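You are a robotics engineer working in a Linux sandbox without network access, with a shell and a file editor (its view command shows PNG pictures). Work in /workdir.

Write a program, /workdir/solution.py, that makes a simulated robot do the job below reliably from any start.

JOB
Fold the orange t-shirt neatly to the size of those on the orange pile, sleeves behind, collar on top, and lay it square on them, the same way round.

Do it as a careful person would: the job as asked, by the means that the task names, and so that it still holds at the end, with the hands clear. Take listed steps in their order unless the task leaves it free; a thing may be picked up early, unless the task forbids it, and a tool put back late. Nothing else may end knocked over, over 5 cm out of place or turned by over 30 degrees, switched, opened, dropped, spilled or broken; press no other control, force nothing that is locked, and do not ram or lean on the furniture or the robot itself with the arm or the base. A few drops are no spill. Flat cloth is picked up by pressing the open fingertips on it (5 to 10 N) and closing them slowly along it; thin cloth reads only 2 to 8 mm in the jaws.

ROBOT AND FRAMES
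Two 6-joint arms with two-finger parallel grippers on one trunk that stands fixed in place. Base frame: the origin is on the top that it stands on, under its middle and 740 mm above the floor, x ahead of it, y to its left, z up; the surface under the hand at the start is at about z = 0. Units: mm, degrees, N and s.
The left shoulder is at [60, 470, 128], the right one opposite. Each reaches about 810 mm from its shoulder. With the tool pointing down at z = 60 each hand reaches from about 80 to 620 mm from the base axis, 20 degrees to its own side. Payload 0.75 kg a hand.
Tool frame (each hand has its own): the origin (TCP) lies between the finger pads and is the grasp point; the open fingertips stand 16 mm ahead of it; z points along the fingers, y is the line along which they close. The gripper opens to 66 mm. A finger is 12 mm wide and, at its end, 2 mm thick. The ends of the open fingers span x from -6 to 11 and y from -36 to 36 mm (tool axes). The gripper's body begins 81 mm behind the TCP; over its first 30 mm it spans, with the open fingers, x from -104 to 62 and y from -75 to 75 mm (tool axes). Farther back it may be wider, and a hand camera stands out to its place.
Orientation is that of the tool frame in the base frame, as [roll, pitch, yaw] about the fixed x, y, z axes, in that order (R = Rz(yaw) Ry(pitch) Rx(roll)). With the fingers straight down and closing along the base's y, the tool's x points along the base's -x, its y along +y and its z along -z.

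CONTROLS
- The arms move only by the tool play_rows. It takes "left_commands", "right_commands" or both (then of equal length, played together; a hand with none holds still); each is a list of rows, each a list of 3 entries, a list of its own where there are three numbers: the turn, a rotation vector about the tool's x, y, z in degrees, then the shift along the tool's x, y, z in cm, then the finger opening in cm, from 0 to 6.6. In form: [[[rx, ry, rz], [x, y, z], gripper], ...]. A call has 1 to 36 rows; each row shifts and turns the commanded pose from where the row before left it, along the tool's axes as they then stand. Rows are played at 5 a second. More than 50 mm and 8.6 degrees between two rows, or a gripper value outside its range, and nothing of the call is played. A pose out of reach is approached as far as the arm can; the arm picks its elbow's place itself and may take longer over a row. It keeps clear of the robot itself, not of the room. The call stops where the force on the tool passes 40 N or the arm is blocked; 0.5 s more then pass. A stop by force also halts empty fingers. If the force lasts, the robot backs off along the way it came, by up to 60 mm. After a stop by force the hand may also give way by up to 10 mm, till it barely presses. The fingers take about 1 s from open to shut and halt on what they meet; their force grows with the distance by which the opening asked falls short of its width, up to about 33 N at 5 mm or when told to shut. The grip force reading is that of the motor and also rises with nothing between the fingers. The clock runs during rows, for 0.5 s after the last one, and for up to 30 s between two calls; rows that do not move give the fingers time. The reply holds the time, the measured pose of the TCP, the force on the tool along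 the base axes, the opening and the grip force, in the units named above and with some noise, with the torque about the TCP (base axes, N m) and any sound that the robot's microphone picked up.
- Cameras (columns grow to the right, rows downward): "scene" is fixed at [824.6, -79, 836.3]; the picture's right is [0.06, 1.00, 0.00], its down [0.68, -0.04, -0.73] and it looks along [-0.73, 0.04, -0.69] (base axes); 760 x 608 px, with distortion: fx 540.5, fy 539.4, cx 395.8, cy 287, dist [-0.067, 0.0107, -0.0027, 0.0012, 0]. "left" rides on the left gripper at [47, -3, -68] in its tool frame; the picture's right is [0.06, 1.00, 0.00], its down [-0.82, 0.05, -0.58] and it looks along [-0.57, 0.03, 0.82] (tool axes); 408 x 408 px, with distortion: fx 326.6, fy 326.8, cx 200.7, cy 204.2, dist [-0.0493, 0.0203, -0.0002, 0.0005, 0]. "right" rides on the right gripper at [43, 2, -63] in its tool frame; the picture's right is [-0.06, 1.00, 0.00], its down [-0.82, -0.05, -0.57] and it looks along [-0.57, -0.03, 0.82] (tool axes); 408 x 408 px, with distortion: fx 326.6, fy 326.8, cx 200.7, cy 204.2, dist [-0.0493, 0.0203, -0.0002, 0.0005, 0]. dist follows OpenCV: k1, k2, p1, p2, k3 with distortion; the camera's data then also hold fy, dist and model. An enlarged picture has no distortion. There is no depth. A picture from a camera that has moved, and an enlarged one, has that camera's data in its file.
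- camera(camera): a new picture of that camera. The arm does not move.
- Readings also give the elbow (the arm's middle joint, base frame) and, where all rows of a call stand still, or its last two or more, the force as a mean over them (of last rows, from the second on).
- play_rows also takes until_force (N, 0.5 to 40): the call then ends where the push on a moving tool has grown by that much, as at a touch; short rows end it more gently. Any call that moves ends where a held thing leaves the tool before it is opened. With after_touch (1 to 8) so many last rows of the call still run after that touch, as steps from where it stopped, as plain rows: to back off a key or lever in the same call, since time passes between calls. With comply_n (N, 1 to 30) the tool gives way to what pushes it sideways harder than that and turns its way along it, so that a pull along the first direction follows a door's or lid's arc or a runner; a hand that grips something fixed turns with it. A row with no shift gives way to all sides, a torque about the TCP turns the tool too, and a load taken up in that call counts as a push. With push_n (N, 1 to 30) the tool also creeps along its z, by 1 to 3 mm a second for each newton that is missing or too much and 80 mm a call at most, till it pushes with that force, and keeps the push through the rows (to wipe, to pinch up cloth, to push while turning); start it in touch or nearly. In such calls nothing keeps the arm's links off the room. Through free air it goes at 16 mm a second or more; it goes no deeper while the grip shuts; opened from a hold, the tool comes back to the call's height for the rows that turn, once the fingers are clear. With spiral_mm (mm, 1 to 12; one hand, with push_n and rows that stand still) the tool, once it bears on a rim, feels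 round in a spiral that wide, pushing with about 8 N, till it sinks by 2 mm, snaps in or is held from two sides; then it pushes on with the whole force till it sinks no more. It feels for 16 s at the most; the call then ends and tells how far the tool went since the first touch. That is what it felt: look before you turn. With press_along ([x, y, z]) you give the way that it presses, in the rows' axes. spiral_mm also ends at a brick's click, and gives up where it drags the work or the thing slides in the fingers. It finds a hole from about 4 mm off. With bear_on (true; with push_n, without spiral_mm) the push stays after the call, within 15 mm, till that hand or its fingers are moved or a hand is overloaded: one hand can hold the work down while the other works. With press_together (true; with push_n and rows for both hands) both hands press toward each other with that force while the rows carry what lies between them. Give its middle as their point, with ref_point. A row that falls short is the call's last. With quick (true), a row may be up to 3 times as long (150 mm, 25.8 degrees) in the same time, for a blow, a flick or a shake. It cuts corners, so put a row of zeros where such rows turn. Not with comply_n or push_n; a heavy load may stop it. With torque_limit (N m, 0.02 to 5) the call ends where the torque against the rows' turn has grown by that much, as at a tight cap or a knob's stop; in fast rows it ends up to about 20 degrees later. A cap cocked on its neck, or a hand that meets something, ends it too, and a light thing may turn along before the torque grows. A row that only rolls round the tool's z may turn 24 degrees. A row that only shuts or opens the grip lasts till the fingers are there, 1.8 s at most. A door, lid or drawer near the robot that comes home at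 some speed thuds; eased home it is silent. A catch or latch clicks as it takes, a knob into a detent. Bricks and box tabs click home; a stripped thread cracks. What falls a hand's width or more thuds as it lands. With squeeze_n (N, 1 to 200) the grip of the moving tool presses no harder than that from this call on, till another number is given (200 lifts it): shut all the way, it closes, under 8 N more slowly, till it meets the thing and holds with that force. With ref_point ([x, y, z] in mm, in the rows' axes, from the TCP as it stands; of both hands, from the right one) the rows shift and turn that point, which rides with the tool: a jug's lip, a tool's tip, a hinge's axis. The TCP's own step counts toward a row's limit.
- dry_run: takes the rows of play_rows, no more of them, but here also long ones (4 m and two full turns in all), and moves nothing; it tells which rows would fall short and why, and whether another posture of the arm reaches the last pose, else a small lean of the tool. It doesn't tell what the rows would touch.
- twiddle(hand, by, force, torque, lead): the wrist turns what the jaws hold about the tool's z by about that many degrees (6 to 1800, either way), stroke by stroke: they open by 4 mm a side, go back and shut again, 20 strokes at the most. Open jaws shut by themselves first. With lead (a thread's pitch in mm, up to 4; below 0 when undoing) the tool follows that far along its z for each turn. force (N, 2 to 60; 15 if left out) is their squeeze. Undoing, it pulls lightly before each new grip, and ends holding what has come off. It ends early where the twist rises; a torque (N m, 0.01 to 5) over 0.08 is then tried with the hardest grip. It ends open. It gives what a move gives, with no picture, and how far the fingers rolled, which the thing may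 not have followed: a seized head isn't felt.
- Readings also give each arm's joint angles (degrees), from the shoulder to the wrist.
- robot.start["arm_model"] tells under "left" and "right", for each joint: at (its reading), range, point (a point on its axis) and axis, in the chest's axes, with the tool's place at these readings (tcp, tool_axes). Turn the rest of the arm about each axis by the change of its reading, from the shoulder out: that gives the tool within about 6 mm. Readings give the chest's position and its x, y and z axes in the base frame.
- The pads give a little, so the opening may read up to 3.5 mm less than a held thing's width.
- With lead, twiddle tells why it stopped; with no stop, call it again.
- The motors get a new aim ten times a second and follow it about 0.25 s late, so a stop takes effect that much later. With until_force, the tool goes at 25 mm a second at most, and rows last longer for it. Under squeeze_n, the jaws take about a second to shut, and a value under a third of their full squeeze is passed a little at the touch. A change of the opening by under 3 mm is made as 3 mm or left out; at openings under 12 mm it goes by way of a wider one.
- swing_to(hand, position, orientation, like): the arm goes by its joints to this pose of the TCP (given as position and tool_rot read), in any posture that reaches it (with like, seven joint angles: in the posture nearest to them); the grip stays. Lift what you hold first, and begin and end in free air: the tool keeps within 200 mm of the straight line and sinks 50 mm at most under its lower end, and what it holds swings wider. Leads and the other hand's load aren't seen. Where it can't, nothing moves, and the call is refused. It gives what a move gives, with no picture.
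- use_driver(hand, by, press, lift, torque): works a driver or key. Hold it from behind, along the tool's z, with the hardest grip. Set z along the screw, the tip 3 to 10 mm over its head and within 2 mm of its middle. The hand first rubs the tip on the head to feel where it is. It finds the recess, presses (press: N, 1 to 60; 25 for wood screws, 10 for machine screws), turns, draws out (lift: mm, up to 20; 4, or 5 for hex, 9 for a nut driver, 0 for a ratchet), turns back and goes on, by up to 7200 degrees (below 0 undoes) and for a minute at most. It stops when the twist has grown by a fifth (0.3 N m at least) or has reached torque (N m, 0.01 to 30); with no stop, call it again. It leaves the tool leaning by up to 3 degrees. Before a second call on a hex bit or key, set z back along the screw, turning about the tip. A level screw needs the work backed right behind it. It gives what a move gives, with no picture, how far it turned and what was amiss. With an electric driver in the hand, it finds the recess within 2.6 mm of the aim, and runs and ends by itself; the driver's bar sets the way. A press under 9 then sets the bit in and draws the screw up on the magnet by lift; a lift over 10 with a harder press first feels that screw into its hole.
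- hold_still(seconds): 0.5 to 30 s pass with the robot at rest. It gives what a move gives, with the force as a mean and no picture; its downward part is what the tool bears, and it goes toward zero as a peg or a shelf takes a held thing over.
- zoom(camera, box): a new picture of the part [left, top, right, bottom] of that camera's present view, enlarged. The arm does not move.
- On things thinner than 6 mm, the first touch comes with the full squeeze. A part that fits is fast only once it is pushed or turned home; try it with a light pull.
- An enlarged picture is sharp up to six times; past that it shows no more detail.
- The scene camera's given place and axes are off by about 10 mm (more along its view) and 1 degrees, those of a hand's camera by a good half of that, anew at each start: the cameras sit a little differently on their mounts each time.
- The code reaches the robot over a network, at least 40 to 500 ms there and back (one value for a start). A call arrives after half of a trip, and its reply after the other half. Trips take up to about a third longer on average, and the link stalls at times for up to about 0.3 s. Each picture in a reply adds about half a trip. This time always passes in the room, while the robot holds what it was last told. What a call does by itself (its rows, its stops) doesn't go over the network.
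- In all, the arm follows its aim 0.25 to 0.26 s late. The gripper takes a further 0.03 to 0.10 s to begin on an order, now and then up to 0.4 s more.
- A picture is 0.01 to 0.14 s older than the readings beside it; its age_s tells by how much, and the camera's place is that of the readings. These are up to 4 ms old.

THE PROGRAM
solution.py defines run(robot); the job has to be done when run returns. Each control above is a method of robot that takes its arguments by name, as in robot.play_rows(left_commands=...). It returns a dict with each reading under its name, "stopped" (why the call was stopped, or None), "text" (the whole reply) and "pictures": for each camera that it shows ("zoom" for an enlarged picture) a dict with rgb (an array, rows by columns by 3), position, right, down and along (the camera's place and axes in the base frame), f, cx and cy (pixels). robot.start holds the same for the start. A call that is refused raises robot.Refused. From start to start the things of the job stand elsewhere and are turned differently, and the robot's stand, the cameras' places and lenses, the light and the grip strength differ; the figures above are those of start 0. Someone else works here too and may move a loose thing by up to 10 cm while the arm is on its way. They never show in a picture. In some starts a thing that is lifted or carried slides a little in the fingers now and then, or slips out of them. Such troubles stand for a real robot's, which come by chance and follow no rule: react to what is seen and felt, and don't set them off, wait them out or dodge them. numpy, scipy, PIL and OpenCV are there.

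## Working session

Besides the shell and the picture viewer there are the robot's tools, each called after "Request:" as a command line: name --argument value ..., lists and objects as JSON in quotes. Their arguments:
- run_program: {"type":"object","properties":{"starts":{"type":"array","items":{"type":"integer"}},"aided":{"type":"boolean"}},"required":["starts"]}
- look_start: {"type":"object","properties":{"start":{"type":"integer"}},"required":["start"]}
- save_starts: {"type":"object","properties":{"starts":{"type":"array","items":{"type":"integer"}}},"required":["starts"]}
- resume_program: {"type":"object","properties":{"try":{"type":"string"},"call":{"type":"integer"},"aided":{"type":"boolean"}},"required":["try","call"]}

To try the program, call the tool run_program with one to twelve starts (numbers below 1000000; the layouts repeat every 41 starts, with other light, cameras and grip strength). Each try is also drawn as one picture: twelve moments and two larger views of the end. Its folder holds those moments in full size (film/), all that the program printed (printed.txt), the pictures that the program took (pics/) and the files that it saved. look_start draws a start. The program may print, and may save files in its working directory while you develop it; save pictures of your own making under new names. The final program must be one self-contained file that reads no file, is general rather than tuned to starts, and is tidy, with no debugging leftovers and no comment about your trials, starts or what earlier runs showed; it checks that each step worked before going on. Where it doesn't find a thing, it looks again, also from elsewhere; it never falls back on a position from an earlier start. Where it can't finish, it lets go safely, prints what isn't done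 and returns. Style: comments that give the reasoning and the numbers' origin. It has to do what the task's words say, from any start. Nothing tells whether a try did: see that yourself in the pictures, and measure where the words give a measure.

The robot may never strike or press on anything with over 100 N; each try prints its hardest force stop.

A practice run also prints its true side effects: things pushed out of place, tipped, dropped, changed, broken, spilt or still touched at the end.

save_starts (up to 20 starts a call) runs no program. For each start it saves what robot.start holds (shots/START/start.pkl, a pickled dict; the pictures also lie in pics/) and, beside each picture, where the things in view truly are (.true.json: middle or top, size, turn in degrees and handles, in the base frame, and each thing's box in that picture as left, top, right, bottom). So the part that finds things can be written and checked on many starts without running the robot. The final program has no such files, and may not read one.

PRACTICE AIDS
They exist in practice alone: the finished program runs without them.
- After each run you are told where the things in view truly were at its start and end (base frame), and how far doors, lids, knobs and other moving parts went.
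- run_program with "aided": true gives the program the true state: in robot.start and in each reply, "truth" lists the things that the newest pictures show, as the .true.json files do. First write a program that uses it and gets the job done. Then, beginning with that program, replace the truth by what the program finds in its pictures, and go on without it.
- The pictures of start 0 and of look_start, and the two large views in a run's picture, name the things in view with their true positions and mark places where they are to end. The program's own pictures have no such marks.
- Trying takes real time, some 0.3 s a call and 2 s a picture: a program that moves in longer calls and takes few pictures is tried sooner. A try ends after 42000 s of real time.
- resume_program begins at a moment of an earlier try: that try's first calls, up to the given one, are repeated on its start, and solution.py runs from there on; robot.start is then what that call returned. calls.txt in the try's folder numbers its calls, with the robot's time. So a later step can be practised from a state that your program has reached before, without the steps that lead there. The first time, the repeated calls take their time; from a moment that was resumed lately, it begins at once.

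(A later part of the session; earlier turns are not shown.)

View /tmp/a.png

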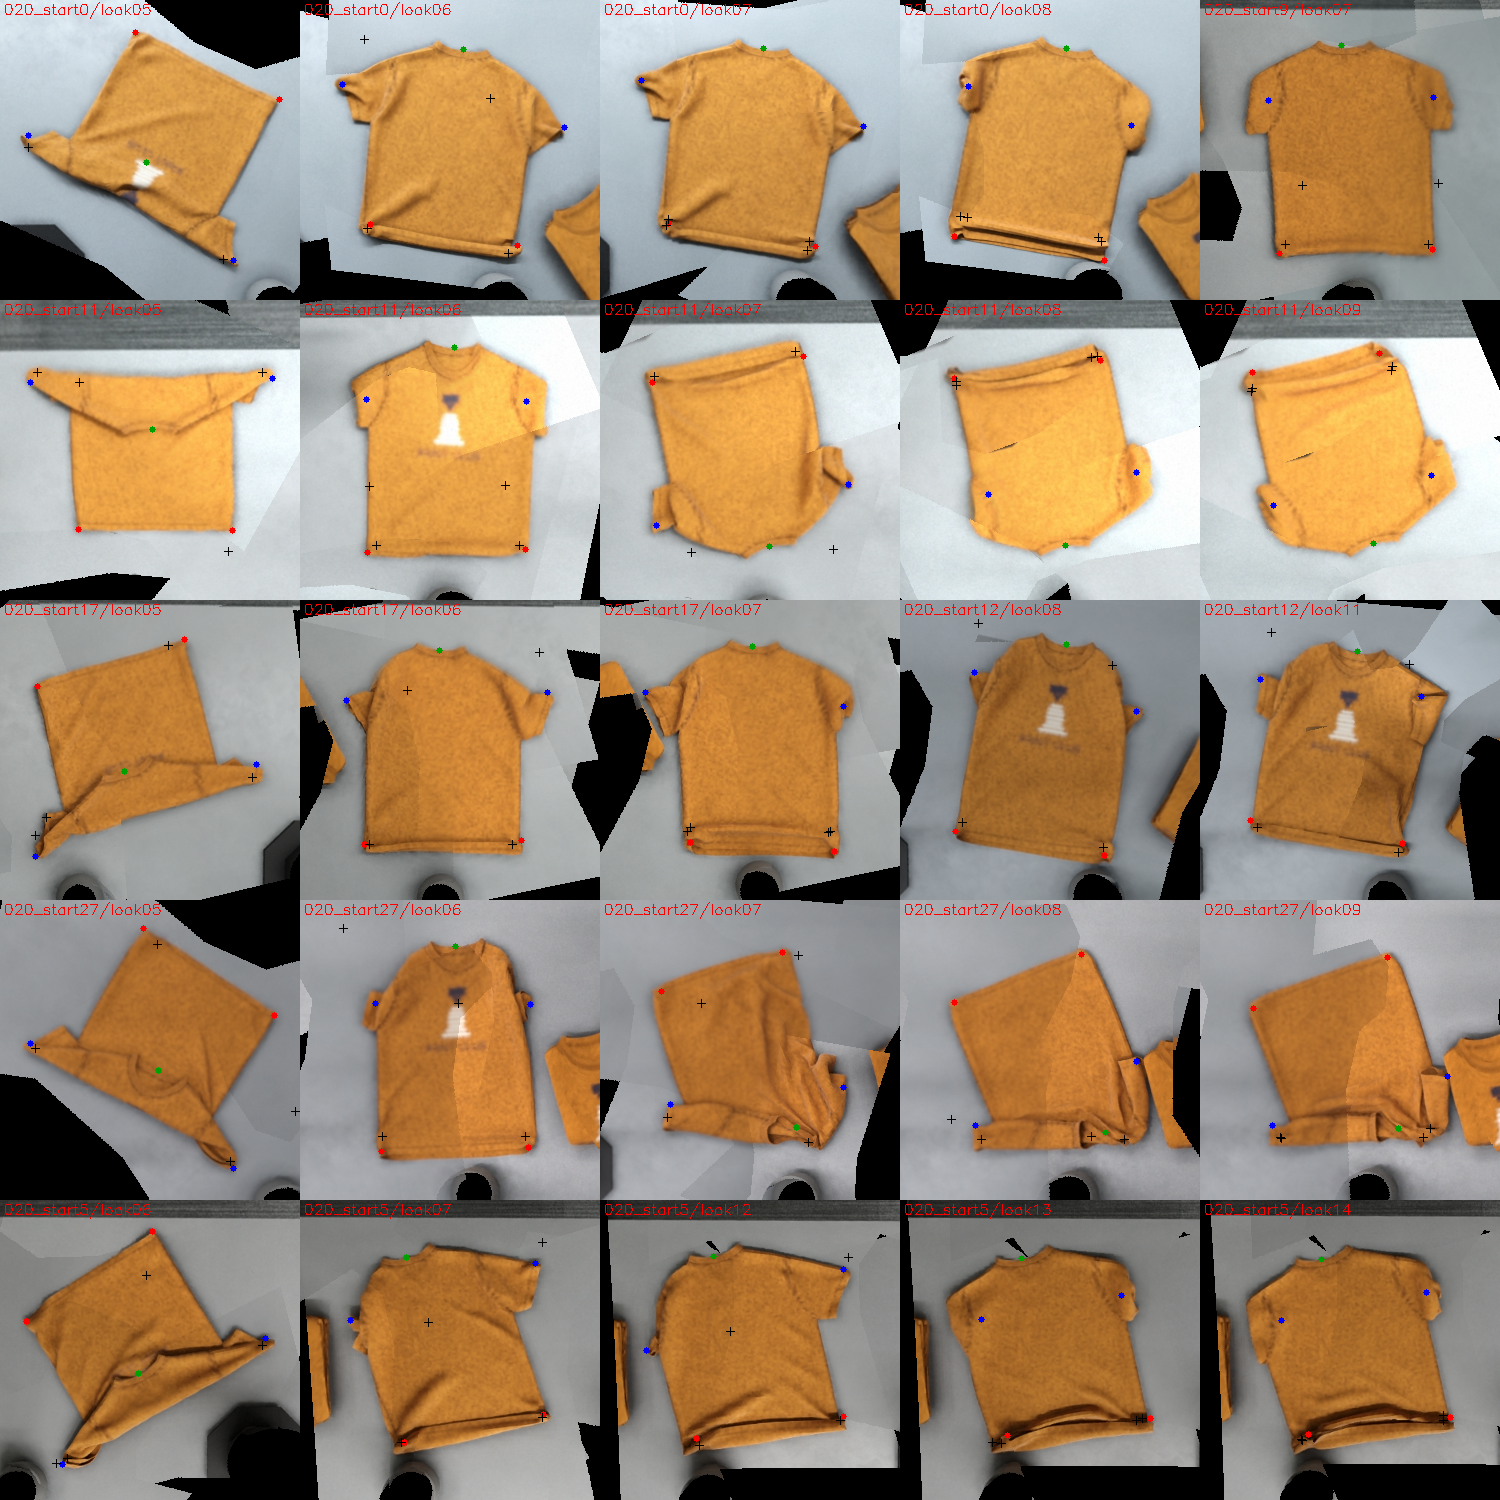

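```bash
cd /workdir/dev; python big.py 2.0 290 5 020_start8:9,10,11,12,13 020_start9:8,9,10,11,12 020_start0:9,10,12,13,14 020_start35:9,10,11,12,13 020_start11:12,13,14,15 020_start17:8; for s in 8 9 35; do grep -A12 CARRY ../runs/020_start$s/log.txt | grep -E 'CARRY|pinched' | sed -e 's/array//g' | awk '/CARRY/{printf "%s ",$2} /pinched/{print}' | cut -c1-170 | tail -7; done
```

```text
hem pinched [('left', ([ 149.7, -124.4,    5. ]), ([ 152. , -127.2,   -0. ]), 4.1), ('right', ([405.8, -56.8,   3.2]), ([407.2, -56. ,  -0. ]), 4.4)]
side+1slv pinched [('left', ([397.9, 169.5,   6.6]), ([399.3, 175.6,   0. ]), 3.2)]
side+1hem pinched [('left', ([101.9, 133.9,   2.3]), ([101., 137.,  -0.]), 1.6)]
side-1slv pinched [('right', ([ 370.6, -166.3,    3.8]), ([ 372.5, -169.5,   -0. ]), 3.5)]
side-1hem pinched [('right', ([ 100.3, -102.1,    4.4]), ([  98.8, -103.7,    0. ]), 3.2)]
cross pinched [('left', ([480.6,  38.9,  11.1]), ([484.4,  45.5,  -0. ]), 2.8), ('right', ([472.2, -87.2,   7.9]), ([474.2, -90.1,  -0. ]), 3.0)]
tow248 
ends pinched [('left', ([530.9, 222.6,   1.8]), ([533.4, 224. ,  -0. ]), 3.6), ('right', ([ 509.4, -226.7,   -2.2]), ([ 514.8, -227.3,    0. ]), 3.1)]
cuffs pinched [('left', ([538.5, 232. ,   1.3]), ([539.7, 231.4,   0. ]), 3.4), ('right', ([ 281.6, -116. ,    0.6]), ([ 284.8, -117.7,   -0. ]), 4.4)]
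hem pinched [('left', ([233.3, 109.3,   2.2]), ([227.6, 107.7,   0. ]), 3.1), ('right', ([ 233.5, -164.5,    0.4]), ([ 232.3, -164.4,   -0. ]), 3.1)]
side+1hem pinched [('left', ([115.3, 155.9,   2.3]), ([114.3, 157.9,  -0. ]), 2.6)]
side+1slv pinched [('left', ([373. , 179.8,   3.5]), ([375.3, 182.7,  -0. ]), 3.1)]
side-1hem pinched [('right', ([ 104.1, -132.2,    0.8]), ([ 101.5, -135.9,   -0. ]), 2.1)]
side-1hem side-1hem pinched [('left', ([ 96.2, -47.4,   5.8]), ([ 93.6, -49.9,  -0. ]), 1.8)]
hem pinched [('left', ([523.3, 281.6,   2. ]), ([525.2, 280.4,  -0. ]), 4.9), ('right', ([400.1,  39.4,   5.6]), ([402.4,  36.8,  -0. ]), 2.6)]
swap pinched [('left', ([193.1, 322.4,   2.2]), ([190.1, 324.2,   0. ]), 3.1), ('right', ([119.8,  56.1,   2.1]), ([121.8,  58.1,  -0. ]), 6.5)]
hem pinched [('left', ([154.4, -34.6,   3.8]), ([154. , -39.2,  -0. ]), 3.9), ('right', ([424.9,  33.2,   5.7]), ([425.2,  30. ,  -0. ]), 3.4)]
side+1slv pinched [('left', ([457.3, 296.1,   4.7]), ([460. , 299.4,  -0. ]), 3.4)]
side+1hem pinched [('left', ([168. , 294.3,   2.8]), ([168.2, 299.5,   0. ]), 7.3)]
side-1slv pinched [('left', ([366.4, -41.5,   5.8]), ([361.7, -45.5,  -0. ]), 3.1)]
side-1hem pinched [('left', ([95.6, 86.2,  3.4]), ([93.7, 84.3,  0. ]), 4.4)]
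```

View /tmp/a.png

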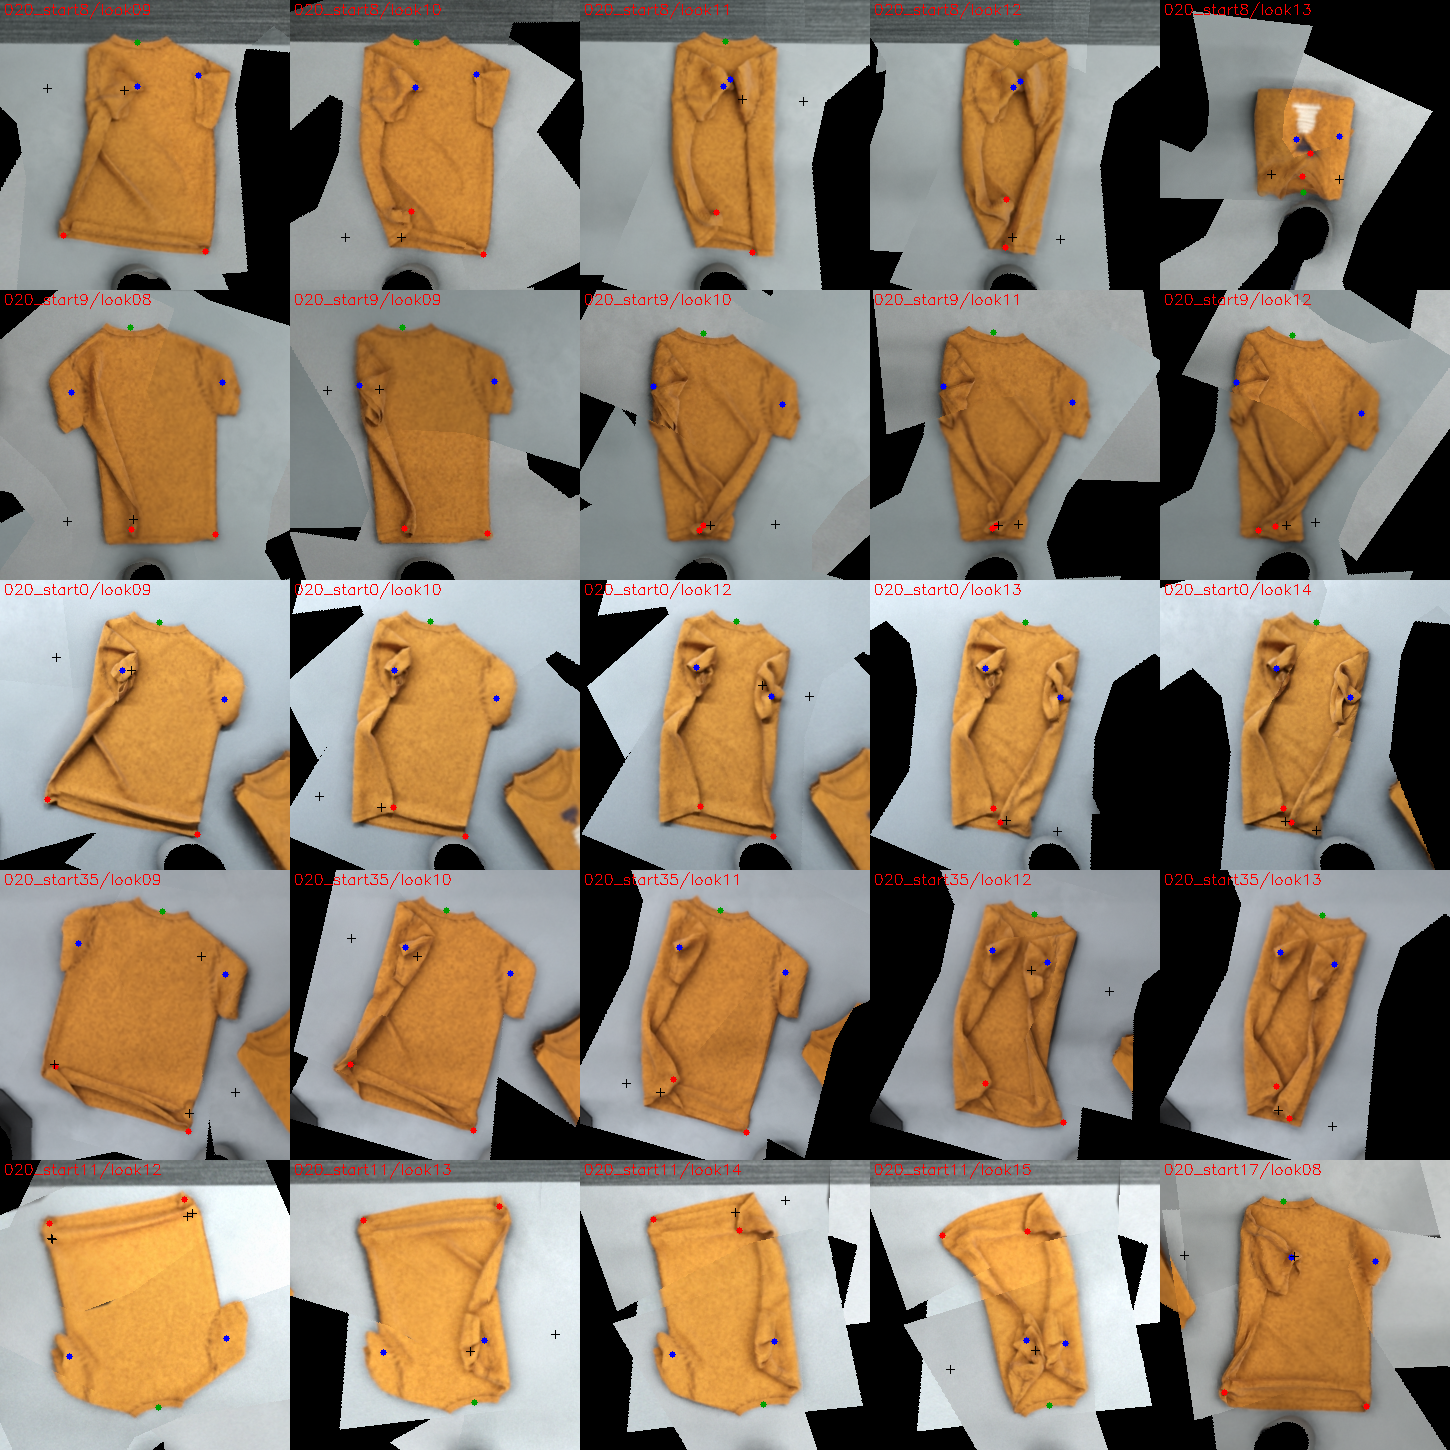

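```bash
cd /workdir; ls; ls dev; wc -l dev/*.py
```

```text
__pycache__
dev
pics
runs
shots
solution.py
start0
a.py
big.py
brief.py
build.sh
c.py
d.py
e10.py
e11.py
e11lib.py
e8.py
e8lib.py
e9.py
f.py
fake.py
fits.py
g.py
k.py
lay.pkl
lay.py
layouts.py
lib0.py
log.txt
looks.py
m.py
old
p.py
peeks.py
r.py
res.sh
s.py
sc.py
t10.py
t7.py
t8.py
t9.py
v.py
vis0.py
y.py
z.py
   214 dev/a.py
    28 dev/big.py
    12 dev/brief.py
    82 dev/c.py
    18 dev/d.py
     8 dev/e10.py
    26 dev/e11.py
    16 dev/e11lib.py
    95 dev/e8.py
    61 dev/e8lib.py
    59 dev/e9.py
    88 dev/f.py
    21 dev/fake.py
    23 dev/fits.py
   173 dev/g.py
   277 dev/k.py
    17 dev/lay.py
     8 dev/layouts.py
    96 dev/lib0.py
    28 dev/looks.py
   373 dev/m.py
   103 dev/p.py
     8 dev/peeks.py
    20 dev/r.py
   110 dev/s.py
    11 dev/sc.py
    25 dev/t10.py
    12 dev/t7.py
    22 dev/t8.py
     4 dev/t9.py
   198 dev/v.py
    35 dev/vis0.py
   109 dev/y.py
   290 dev/z.py
  2670 total
```

```bash
cd /workdir/dev; cat k.py v.py
```

```text
from contextlib import suppress
from functools import partial

import cv2
import numpy as np
from scipy import ndimage
from scipy.optimize import least_squares, minimize
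from scipy.spatial.transform import Rotation
import pickle, time  #D
_log = open('log.txt', 'a')  #D
np.set_printoptions(precision=1, suppress=True, linewidth=200)  #D
def log(*a): print(*a, file=_log, flush=True)  #D
def dump(name, x): pickle.dump(x, open(name + '.pkl', 'wb'))  #D

# ---------------------------------------------------------------------------
# The arms
# ---------------------------------------------------------------------------

HANDS = ('left', 'right')
SIDE = {'left': 1, 'right': -1}
SHOULDER = {hand: np.array([60.0, 470.0 * SIDE[hand], 128.0]) for hand in HANDS}
# Link lengths, the upper arm's kink and the joint ranges, as in arm_model.
UPPER_ARM, FOREARM, HAND, KINK = 305.9, 300.0, 199.7, 11.2
# The ranges are cut by the 5 degrees that a reading may be off. The elbow stays bent and
# the wrist on one side of straight, so that the arm never passes a singular posture.
JOINT_MIN = np.array([-170.0, -99.0, 24.0, -160.0, 14.0, -169.0])
JOINT_MAX = np.array([170.0, 67.0, 172.0, 160.0, 121.0, 169.0])
FINGERTIP = np.array([2.5, 0.0, 16.0])  # middle of the fingers' ends, tool frame
FULLY_OPEN = 66.0
# Balls (x, y, z, radius; tool frame) round the finger rail, the motor, the camera,
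# the wrist and the fingers.
HAND_BALLS = np.array([[0, 55, -100, 28], [0, -55, -100, 28], [-72, 0, -100, 36], [42, 0, -82, 28],
                       [0, 0, -120, 42], [0, 0, -195, 45], [0, 0, -40, 30]], float)
ARM_BALL = 36.0
BALL_RADII = np.r_[HAND_BALLS[:, 3], np.full(5, ARM_BALL)]
POLE_RADIUS = 28.0        # the trunk, a pole on the base axis
POLE_FOOT_RADIUS = 50.0
POLE_HEAD = (540.0, 95.0)  # above this height its head stands out this far
ARM_FOOT_RADIUS = 120.0
ROOM_HALF_WIDTH = 535.0   # a wall may stand just beyond either arm's foot
# From and to which y the room is known to be free; it grows where the pile lies farther out.
FREE_Y = np.array([-ROOM_HALF_WIDTH, ROOM_HALF_WIDTH])
ROW_MM, ROW_DEGREES = 48.0, 8.3  # just under what play_rows allows for a row


def turn(axis, degrees):
    """Rotation matrices about the x (0), y (1) or z (2) axis."""
    angle = np.radians(np.asarray(degrees, float))
    i, j = (axis + 1) % 3, (axis + 2) % 3
    matrix = np.zeros(angle.shape + (3, 3))
    matrix[..., axis, axis] = 1
    matrix[..., i, i] = matrix[..., j, j] = np.cos(angle)
    matrix[..., j, i] = np.sin(angle)
    matrix[..., i, j] = -np.sin(angle)
    return matrix


def unit(vector):
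    return vector / np.linalg.norm(vector, axis=-1, keepdims=True)


def heading(vector):
    return np.degrees(np.arctan2(vector[1], vector[0]))


def toward(degrees):
    return np.array([np.cos(np.radians(degrees)), np.sin(np.radians(degrees))])


def left_of(vector):
    return np.array([-vector[1], vector[0]])


def wrap(degrees):
    return (degrees + 180) % 360 - 180


def distance(a, b):
    return np.linalg.norm(np.asarray(a, float) - b, axis=-1)


def forward(hand, q):
    """Elbow, wrist, TCP and tool axes for joint angles q (..., 6)."""
    waist = turn(2, q[..., 0])
    elbow = SHOULDER[hand] + UPPER_ARM * (waist @ turn(1, q[..., 1] + KINK))[..., 2]
    forearm = waist @ turn(1, q[..., 1] + q[..., 2])
    wrist = elbow + FOREARM * forearm[..., 2]
    axes = forearm @ turn(2, q[..., 3]) @ turn(1, q[..., 4]) @ turn(2, q[..., 5])
    return elbow, wrist, wrist + HAND * axes[..., 2], axes


def inverse(hand, tcp, axes):
    """Joint angles for tool poses; out of reach they show a straight elbow."""
    wrist = tcp - HAND * axes[..., 2] - SHOULDER[hand]
    span = np.clip(np.linalg.norm(wrist, axis=-1), 20, UPPER_ARM + FOREARM - 1e-6)
    waist = np.degrees(np.arctan2(wrist[..., 1], wrist[..., 0]))
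    upper = np.degrees(np.arctan2(np.hypot(wrist[..., 0], wrist[..., 1]), wrist[..., 2])
                       - np.arccos((UPPER_ARM**2 + span**2 - FOREARM**2) / (2 * UPPER_ARM * span)))
    bend = np.degrees(np.arccos((span**2 - UPPER_ARM**2 - FOREARM**2) / (2 * UPPER_ARM * FOREARM)))
    rest = np.swapaxes(turn(2, waist) @ turn(1, upper + bend), -1, -2) @ axes
    wrist_angles = np.degrees([np.arctan2(rest[..., 1, 2], rest[..., 0, 2]),
                               np.arccos(np.clip(rest[..., 2, 2], -1, 1)),
                               np.arctan2(rest[..., 2, 1], -rest[..., 2, 0])])
    return np.stack([waist, upper - KINK, bend + KINK, *wrist_angles], -1)


def fingertip(hand, q):
    _, _, tcp, axes = forward(hand, q)
    return tcp + axes @ FINGERTIP


def balls(hand, q):
    """Centres (..., ball, 3) of the balls that stand for the hand and the forearm."""
    elbow, wrist, tcp, axes = forward(hand, q)
    on_hand = tcp[..., None, :] + HAND_BALLS[:, :3] @ np.swapaxes(axes, -1, -2)
    on_arm = elbow[..., None, :] + np.linspace(0, 0.8, 5)[:, None] * (wrist - elbow)[..., None, :]
    return np.concatenate([on_hand, on_arm], -2)


def allowed(hand, q, leeway=0.0):
    """Within the joint ranges and clear of the pole, the arm's foot, the table and the walls."""
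    centres = balls(hand, q)
    x, y, z = np.moveaxis(centres, -1, 0)
    pole = np.where(z + BALL_RADII > POLE_HEAD[0], POLE_HEAD[1], POLE_RADIUS)
    foot = np.hypot(x - SHOULDER[hand][0], y - SHOULDER[hand][1])
    return (((q >= JOINT_MIN) & (q <= JOINT_MAX)).all(-1)
            & (np.hypot(x, y) > pole + BALL_RADII + 12).all(-1)
            & ((y - BALL_RADII > FREE_Y[0] - leeway) & (y + BALL_RADII < FREE_Y[1] + leeway)).all(-1)
            & (foot > 85 + BALL_RADII)[..., :len(HAND_BALLS)].all(-1)
            & (z > BALL_RADII + 6)[..., :len(HAND_BALLS) - 1].all(-1))


def apart(q_left, q_right):
    """Whether the two arms stay clear of each other."""
    gaps = distance(balls('left', q_left)[..., :, None, :], balls('right', q_right)[..., None, :, :])
    return (gaps > BALL_RADII[:, None] + BALL_RADII + 12).all((-1, -2))


def tool_axes(yaw, lean=0.0, tilt=0.0):
    """Fingers down, closing across the heading yaw; lean swings them toward that heading
    (the fingertips stay level), tilt to its left."""
    return turn(2, yaw) @ turn(0, tilt) @ turn(1, -np.asarray(lean, float)) @ np.diag([-1.0, 1.0, -1.0])


def posture(hand, tip, yaw, level=False, lean=0.0, tilt=0.0):
    """Joint angles that put the fingertips at tip, as near to the given lean and tilt as the
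    arm allows, or None. With level, the tilt is kept exactly."""
    axes = tool_axes(yaw, lean, tilt)
    q = inverse(hand, tip - axes @ FINGERTIP, axes)
    if q[2] > 42 and allowed(hand, q):
        return q
    leans, tilts = np.meshgrid(np.arange(-55.0, 56, 5) if level else np.arange(-80.0, 81, 5),
                               [0.0] if level else np.arange(-70.0, 71, 7))
    leans, tilts = leans.ravel(), tilts.ravel()
    axes = tool_axes(yaw, leans, tilt + tilts)
    q = inverse(hand, tip - axes @ FINGERTIP, axes)
    # A nearly straight elbow follows poorly, so some lean is the smaller evil.
    cost = (leans - lean)**2 + 2 * tilts**2 + 2 * np.maximum(42 - q[:, 2], 0)**2
    within = np.nonzero(((q >= JOINT_MIN) & (q <= JOINT_MAX)).all(1))[0]
    good = within[allowed(hand, q[within])]
    return q[good[np.argmin(cost[good])]] if len(good) else None


def between(q_from, q_to, count=12):
    return q_from + np.linspace(0, 1, count + 1)[1:, None] * (q_to - q_from)


class Blocked(Exception):
    """A move was stopped or fell short."""


class Arms:
    """Moves the arms by true joint angles: the readings plus the offsets from calibration."""

    def __init__(self, robot):
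        self.robot = robot
        self.reply = robot.start
        self.offset = {hand: np.zeros(6) for hand in HANDS}
        self.commanded = {hand: self.read_pose(hand) for hand in HANDS}
        self.opening = {hand: min(FULLY_OPEN, robot.start[hand + '_width']) for hand in HANDS}
        self.holding = set()
        self.table_felt = {hand: 4.0 for hand in HANDS}  # the height at which the fingers met the table
        self.park = {hand: posture(hand, np.array([300.0, 420.0 * SIDE[hand], 270.0]), 0.0) for hand in HANDS}

    def read_pose(self, hand):
        return (np.array(self.reply[hand + '_position'], float),
                Rotation.from_euler('xyz', self.reply[hand + '_tool_rot'], degrees=True).as_matrix())

    def read_joints(self, hand):
        # The pose is read more finely than the joint angles are.
        return inverse(hand, *self.read_pose(hand))

    def joints(self, hand):
        return self.read_joints(hand) + self.offset[hand]

    def aim(self, hand):
        return inverse(hand, *self.commanded[hand]) + self.offset[hand]

    def tip(self, hand):
        return fingertip(hand, self.joints(hand))

    def width(self, hand):
        return self.reply[hand + '_width']

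    def play(self, steps, quick=False):
        """steps: a list of (aims, opening, pace). aims gives some hands joint angles, opening
        is in mm for these hands (None keeps it) and pace is the longest shift of a row."""
        hands = [hand for hand in HANDS if any(hand in aims for aims, _, _ in steps)]
        now = {hand: self.aim(hand) for hand in hands}
        poses = {hand: [self.commanded[hand]] for hand in hands}
        openings = {hand: [] for hand in hands}
        scale = 3 if quick else 1
        for aims, opening, pace in steps:
            goal = {**now, **aims}
            count = max(self._row_count(hand, now[hand], goal[hand], min(pace, ROW_MM * scale), ROW_DEGREES * scale)
                        for hand in hands)
            for hand in hands:
                if opening is not None and hand in aims:
                    self.opening[hand] = opening
                _, _, tcp, axes = forward(hand, between(now[hand], goal[hand], count) - self.offset[hand])
                poses[hand] += zip(tcp, axes)
                openings[hand] += [self.opening[hand]] * count
            now = goal
        total = len(openings[hands[0]])
        for first in range(0, total, 36):
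            last = min(first + 36, total)
            rows = {hand + '_commands': [self._row(poses[hand][i], poses[hand][i + 1], openings[hand][i])
                                         for i in range(first, last)] for hand in hands}
            t0, c0 = time.time(), self.reply['clock']  #D
            self.reply = self.robot.play_rows(**rows, **({'quick': True} if quick else {}))
            trouble = self.reply['stopped'] or next((key for key in self.reply if 'out of reach' in key), None)
            for hand in hands:
                self.commanded[hand] = self.read_pose(hand) if trouble else poses[hand][last]
            log('  play t=%.1f rows %d sim %.1f real %.0f' % (self.reply['clock'], last - first, self.reply['clock'] - c0, time.time() - t0), *['%s tip %s err %s F %s w %.1f/%.0f' % (h[0], self.tip(h), self.read_pose(h)[0] - poses[h][last][0], np.array(self.reply[h + '_force']), self.width(h), self.reply[h + '_finger_force']) for h in hands])  #D
            if trouble:
                log('TROUBLE', trouble, self.reply.get(trouble))  #D
                raise Blocked(trouble)

    @staticmethod
    def _row_count(hand, q_from, q_to, mm, degrees):
        parts = 8
        _, _, tcp, axes = forward(hand, np.vstack([q_from, between(q_from, q_to, parts)]))
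        shifts = distance(tcp[1:], tcp[:-1])
        turns = np.degrees(Rotation.from_matrix(np.swapaxes(axes[:-1], 1, 2) @ axes[1:]).magnitude())
        return max(1, int(np.ceil(parts * max(shifts.max() / mm, turns.max() / degrees))))

    @staticmethod
    def _row(before, after, opening):
        turned = Rotation.from_matrix(before[1].T @ after[1]).as_rotvec(degrees=True)
        shift = before[1].T @ (after[0] - before[0])
        return [turned.tolist(), (shift / 10).tolist(), float(opening) / 10]

    def route(self, hand, goal, floor=110.0):
        """Postures that lead the empty hand to goal, high over the table, or None."""
        start = self.aim(hand)
        others = self.aim('left' if hand == 'right' else 'right')
        lowest = min(floor, fingertip(hand, start)[2] - 8, fingertip(hand, goal)[2] - 8)
        raised = [np.r_[q[0], -12, 75, q[3:]] for q in (start, goal)]
        for stops in ([goal], [raised[1], goal], [*raised, goal], [self.park[hand], goal],
                      [raised[0], self.park[hand], raised[1], goal]):
            path = np.vstack([between(a, b) for a, b in zip([start] + stops, stops)])[1:]
            pair = (path, others) if hand == 'left' else (others, path)
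            if allowed(hand, path, leeway=12).all() and apart(*pair).all() and fingertip(hand, path)[:, 2].min() > lowest:
                return stops
        return None

    def travel(self, hand, goal, opening=FULLY_OPEN):
        stops = self.route(hand, goal)
        if stops is None:
            return False
        if len(stops) > 1 or np.abs(goal - self.aim(hand)).max() > 0.5 or opening != self.opening[hand]:
            self.play([({hand: q}, opening, ROW_MM) for q in stops])
        return True

    def go_park(self, hand):
        if hand not in self.holding and not self.travel(hand, self.park[hand]):
            self.play([({hand: self.park[hand]}, FULLY_OPEN, ROW_MM)])


# ---------------------------------------------------------------------------
# Pictures and the map of the table
# ---------------------------------------------------------------------------

CELL = 2.0                     # mm a map cell
MAP_X, MAP_Y = (-200.0, 780.0), (-720.0, 720.0)
CLOTH_Z = 3.0                  # height of cloth that lies flat
# What the left of the open fingers may hide in a hand's picture, in focal lengths from its middle.
FINGER_SHADOW = np.array([[-0.7, -0.19], [-0.35, -0.32], [-0.26, -0.2], [-0.26, 0.0], [-0.44, 0.7], [-0.7, 0.7]])


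def plane_grid(x_range, y_range, cell):
    return np.stack(np.meshgrid(np.arange(*x_range, cell), np.arange(*y_range, cell), indexing='ij'), -1)


GRID = plane_grid(MAP_X, MAP_Y, CELL).astype(np.float32)


def lifted(points, z):
    points = np.asarray(points)
    return np.concatenate([points, np.full(points.shape[:-1] + (1,), z, points.dtype)], -1)


def map_value(image, points):
    """A map's values at points of the table, interpolated."""
    cells = (np.asarray(points, float) - (MAP_X[0], MAP_Y[0])) / CELL
    return ndimage.map_coordinates(image, np.moveaxis(cells, -1, 0), order=1, mode='nearest', output=float)


def disc(mm):
    size = 2 * int(round(mm / CELL)) + 1
    return cv2.getStructuringElement(cv2.MORPH_ELLIPSE, (size, size))


def grown(mask, mm):
    change = cv2.dilate if mm > 0 else cv2.erode
    return change(mask.astype(np.uint8), disc(abs(mm))) > 0


def signed_distance(mask):
    """Distance in mm to the mask's outline, below 0 inside."""
    inside, outside = (cv2.distanceTransform(m.astype(np.uint8), cv2.DIST_L2, 5) for m in (mask, ~mask))
    return CELL * np.where(mask, 0.5 - inside, outside - 0.5)


def polygon_mask(corners):
    cells = (np.asarray(corners) - (MAP_X[0], MAP_Y[0])) / CELL
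    mask = np.zeros(GRID.shape[:2], np.uint8)
    return cv2.fillPoly(mask, [np.round(16 * cells[:, ::-1]).astype(np.int32)], 1, shift=4) > 0


def outline(mask):
    """The points of a mask's outline, in order."""
    contours, _ = cv2.findContours(mask.astype(np.uint8), cv2.RETR_EXTERNAL, cv2.CHAIN_APPROX_NONE)
    cells = max(contours, key=len)[:, 0]
    return GRID[cells[:, 1], cells[:, 0]].astype(float)


def area(mask):
    return float(mask.sum()) * CELL**2


def is_orange(rgb):
    """By the ratios of the colours, so that neither light nor shade matters. Overexposed, it turns yellow."""
    red, green, blue = np.moveaxis(cv2.GaussianBlur(rgb, (0, 0), 0.8).astype(np.float32), -1, 0)
    return (red - blue > 0.25 * (red + blue) + 5) & (green > 0.4 * red) & (green < np.where(red > 235, 256, 0.88 * red))


def behind_fingers(x, y):
    """Whether the open fingers may hide the direction (x, y, 1) of a hand's camera."""
    edge = np.interp(y, FINGER_SHADOW[1:5, 1], FINGER_SHADOW[1:5, 0])
    top = np.interp(-np.abs(x), FINGER_SHADOW[:2, 0], FINGER_SHADOW[:2, 1])
    return (-np.abs(x) < edge) & (y > top)


class View:
    """A picture with its camera's place, which calibration may correct."""

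    def __init__(self, picture, camera, readings):
        self.rgb, self.camera, self.readings = picture['rgb'], camera, readings
        self.focal = np.array([picture['f'], picture.get('fy', picture['f'])])
        self.middle = np.array([picture['cx'], picture['cy']])
        self.bend = np.array(picture.get('dist', np.zeros(5)), float)
        self.given_position = np.array(picture['position'], float)
        self.given_axes = np.array([picture['right'], picture['down'], picture['along']], float).T
        self.position, self.axes = self.given_position, self.given_axes
        self.joints = dict(readings)

    def corrected(self, errors):
        """The camera's place for its errors: six joint offsets, a turn and a shift on the mount."""
        slip = Rotation.from_rotvec(errors[6:9], degrees=True).as_matrix()
        if self.camera not in HANDS:
            return self.given_position + self.given_axes @ errors[9:], self.given_axes @ slip
        _, _, tcp, axes = forward(self.camera, self.readings[self.camera] + np.array([np.zeros(6), errors[:6]]))
        change = axes[1] @ axes[0].T
        position = tcp[1] + change @ (self.given_position + self.given_axes @ errors[9:] - tcp[0])
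        return position, change @ self.given_axes @ slip

    def correct(self, errors):
        self.position, self.axes = self.corrected(errors[self.camera])
        self.joints = {hand: self.readings[hand] + errors[hand][:6] for hand in HANDS}
        return self

    def pixels(self, points):
        """Where points of the room show; far off the picture for those that cannot show."""
        local = (points - self.position.astype(points.dtype)) @ self.axes.astype(points.dtype)
        depth = np.maximum(local[..., 2], 1)
        x, y = local[..., 0] / depth, local[..., 1] / depth
        k1, k2, p1, p2 = map(float, self.bend[:4])
        r2 = np.minimum(x * x + y * y, 4)
        scale = 1 + k1 * r2 + k2 * r2 * r2
        bent = np.stack([x * scale + 2 * p1 * x * y + p2 * (r2 + 2 * x * x),
                         y * scale + p1 * (r2 + 2 * y * y) + 2 * p2 * x * y], -1)
        return np.where((r2 < 1.5)[..., None], bent * self.focal + self.middle, -1e4).astype(np.float32)

    def sample(self, image, points):
        at = self.pixels(points)
        return cv2.remap(image, at[..., 0], at[..., 1], cv2.INTER_LINEAR)

    def unhidden(self):
        """1 for the pixels that the robot does not cover, else 0."""
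        rows, columns = self.rgb.shape[:2]
        clear = np.zeros((rows, columns), np.uint8)
        clear[2:-2, 2:-2] = 1
        if self.camera in HANDS:
            x, y = np.moveaxis((plane_grid((0, columns), (0, rows), 1) - self.middle) / self.focal, -1, 0)
            clear[behind_fingers(x, y).T] = 0
        parts = [([0, 0, z], POLE_RADIUS - 6) for z in range(90, 560, 12)]
        parts += [([0, 0, z], POLE_FOOT_RADIUS - 8) for z in (30, 60)] + [([0, 0, 620], POLE_HEAD[1])]
        for hand in HANDS:
            elbow = forward(hand, self.joints[hand])[0]
            parts += [(point, ARM_BALL) for point in between(SHOULDER[hand], elbow)]
            parts += [(SHOULDER[hand] - [0, 0, down], 70) for down in (0, 70)]
            if hand != self.camera:
                parts += zip(balls(hand, self.joints[hand]), BALL_RADII + 8)
                parts.append((fingertip(hand, self.joints[hand]), 42))
        for centre, radius in parts:
            centre = np.array(centre, float)
            depth = (centre - self.position) @ self.axes[:, 2]
            at = self.pixels(centre)
            if depth > radius and at[0] > -1e3:
                cv2.circle(clear, (int(at[0]), int(at[1])), int(self.focal[0] * radius / depth), 0, -1)
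        return clear


class TableMap:
    """The views laid onto a level plane and averaged; steep and near views count most."""

    def __init__(self, views=(), z=CLOTH_Z, pile=None):
        self.z, self.pile, self.views = z, pile, []
        self.weight = np.zeros(GRID.shape[:2], np.float32)
        self.sums = np.zeros(GRID.shape[:2] + (4,), np.float32)
        for view in views:
            self.add(view)

    def add(self, view):
        points = lifted(GRID, self.z)
        clear = view.unhidden()
        if self.pile is not None:
            box = view.pixels(self.pile.box(margin=3))
            if box.min() > -1e3:
                cv2.fillConvexPoly(clear, cv2.convexHull(box.astype(np.int32)), 0)
        reach = distance(points, view.position).astype(np.float32)
        weight = (view.sample(clear.astype(np.float32), points) > 0.99) * (
            (view.position[2] - self.z) / reach)**8 * (400 / reach)**2
        layers = np.dstack([view.rgb, is_orange(view.rgb)]).astype(np.float32)
        self.weight += weight
        self.sums += weight[..., None] * view.sample(layers, points)
        self.views.append(view)

    @property
    def known(self):
        return self.weight > 0.01

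    @property
    def well_seen(self):
        """Seen from less than about 40 degrees off the vertical."""
        return self.weight > 0.06

    @property
    def colour(self):
        return self.sums[..., :3] / np.maximum(self.weight, 1e-9)[..., None]

    @property
    def orange(self):
        return self.known & (self.sums[..., 3] > 0.5 * self.weight)

    def far_edge(self):
        """The x at which the light table top ends, at the dark floor or at a dark back rail."""
        grey = np.where(self.known & ~grown(self.orange, 25), self.colour.mean(-1), np.nan)
        grey = grey[:, np.abs(GRID[0, :, 1]) < 340]
        step = int(16 / CELL)
        ratios = grey[step:] / grey[:-step]
        seen = np.isfinite(ratios).sum(1)
        drops = ((ratios < 0.82).sum(1) > 0.5 * seen) & (seen > 30) & (GRID[step:, 0, 0] > 160)
        return float(GRID[step:, 0, 0][drops][0]) if drops.any() else None
```

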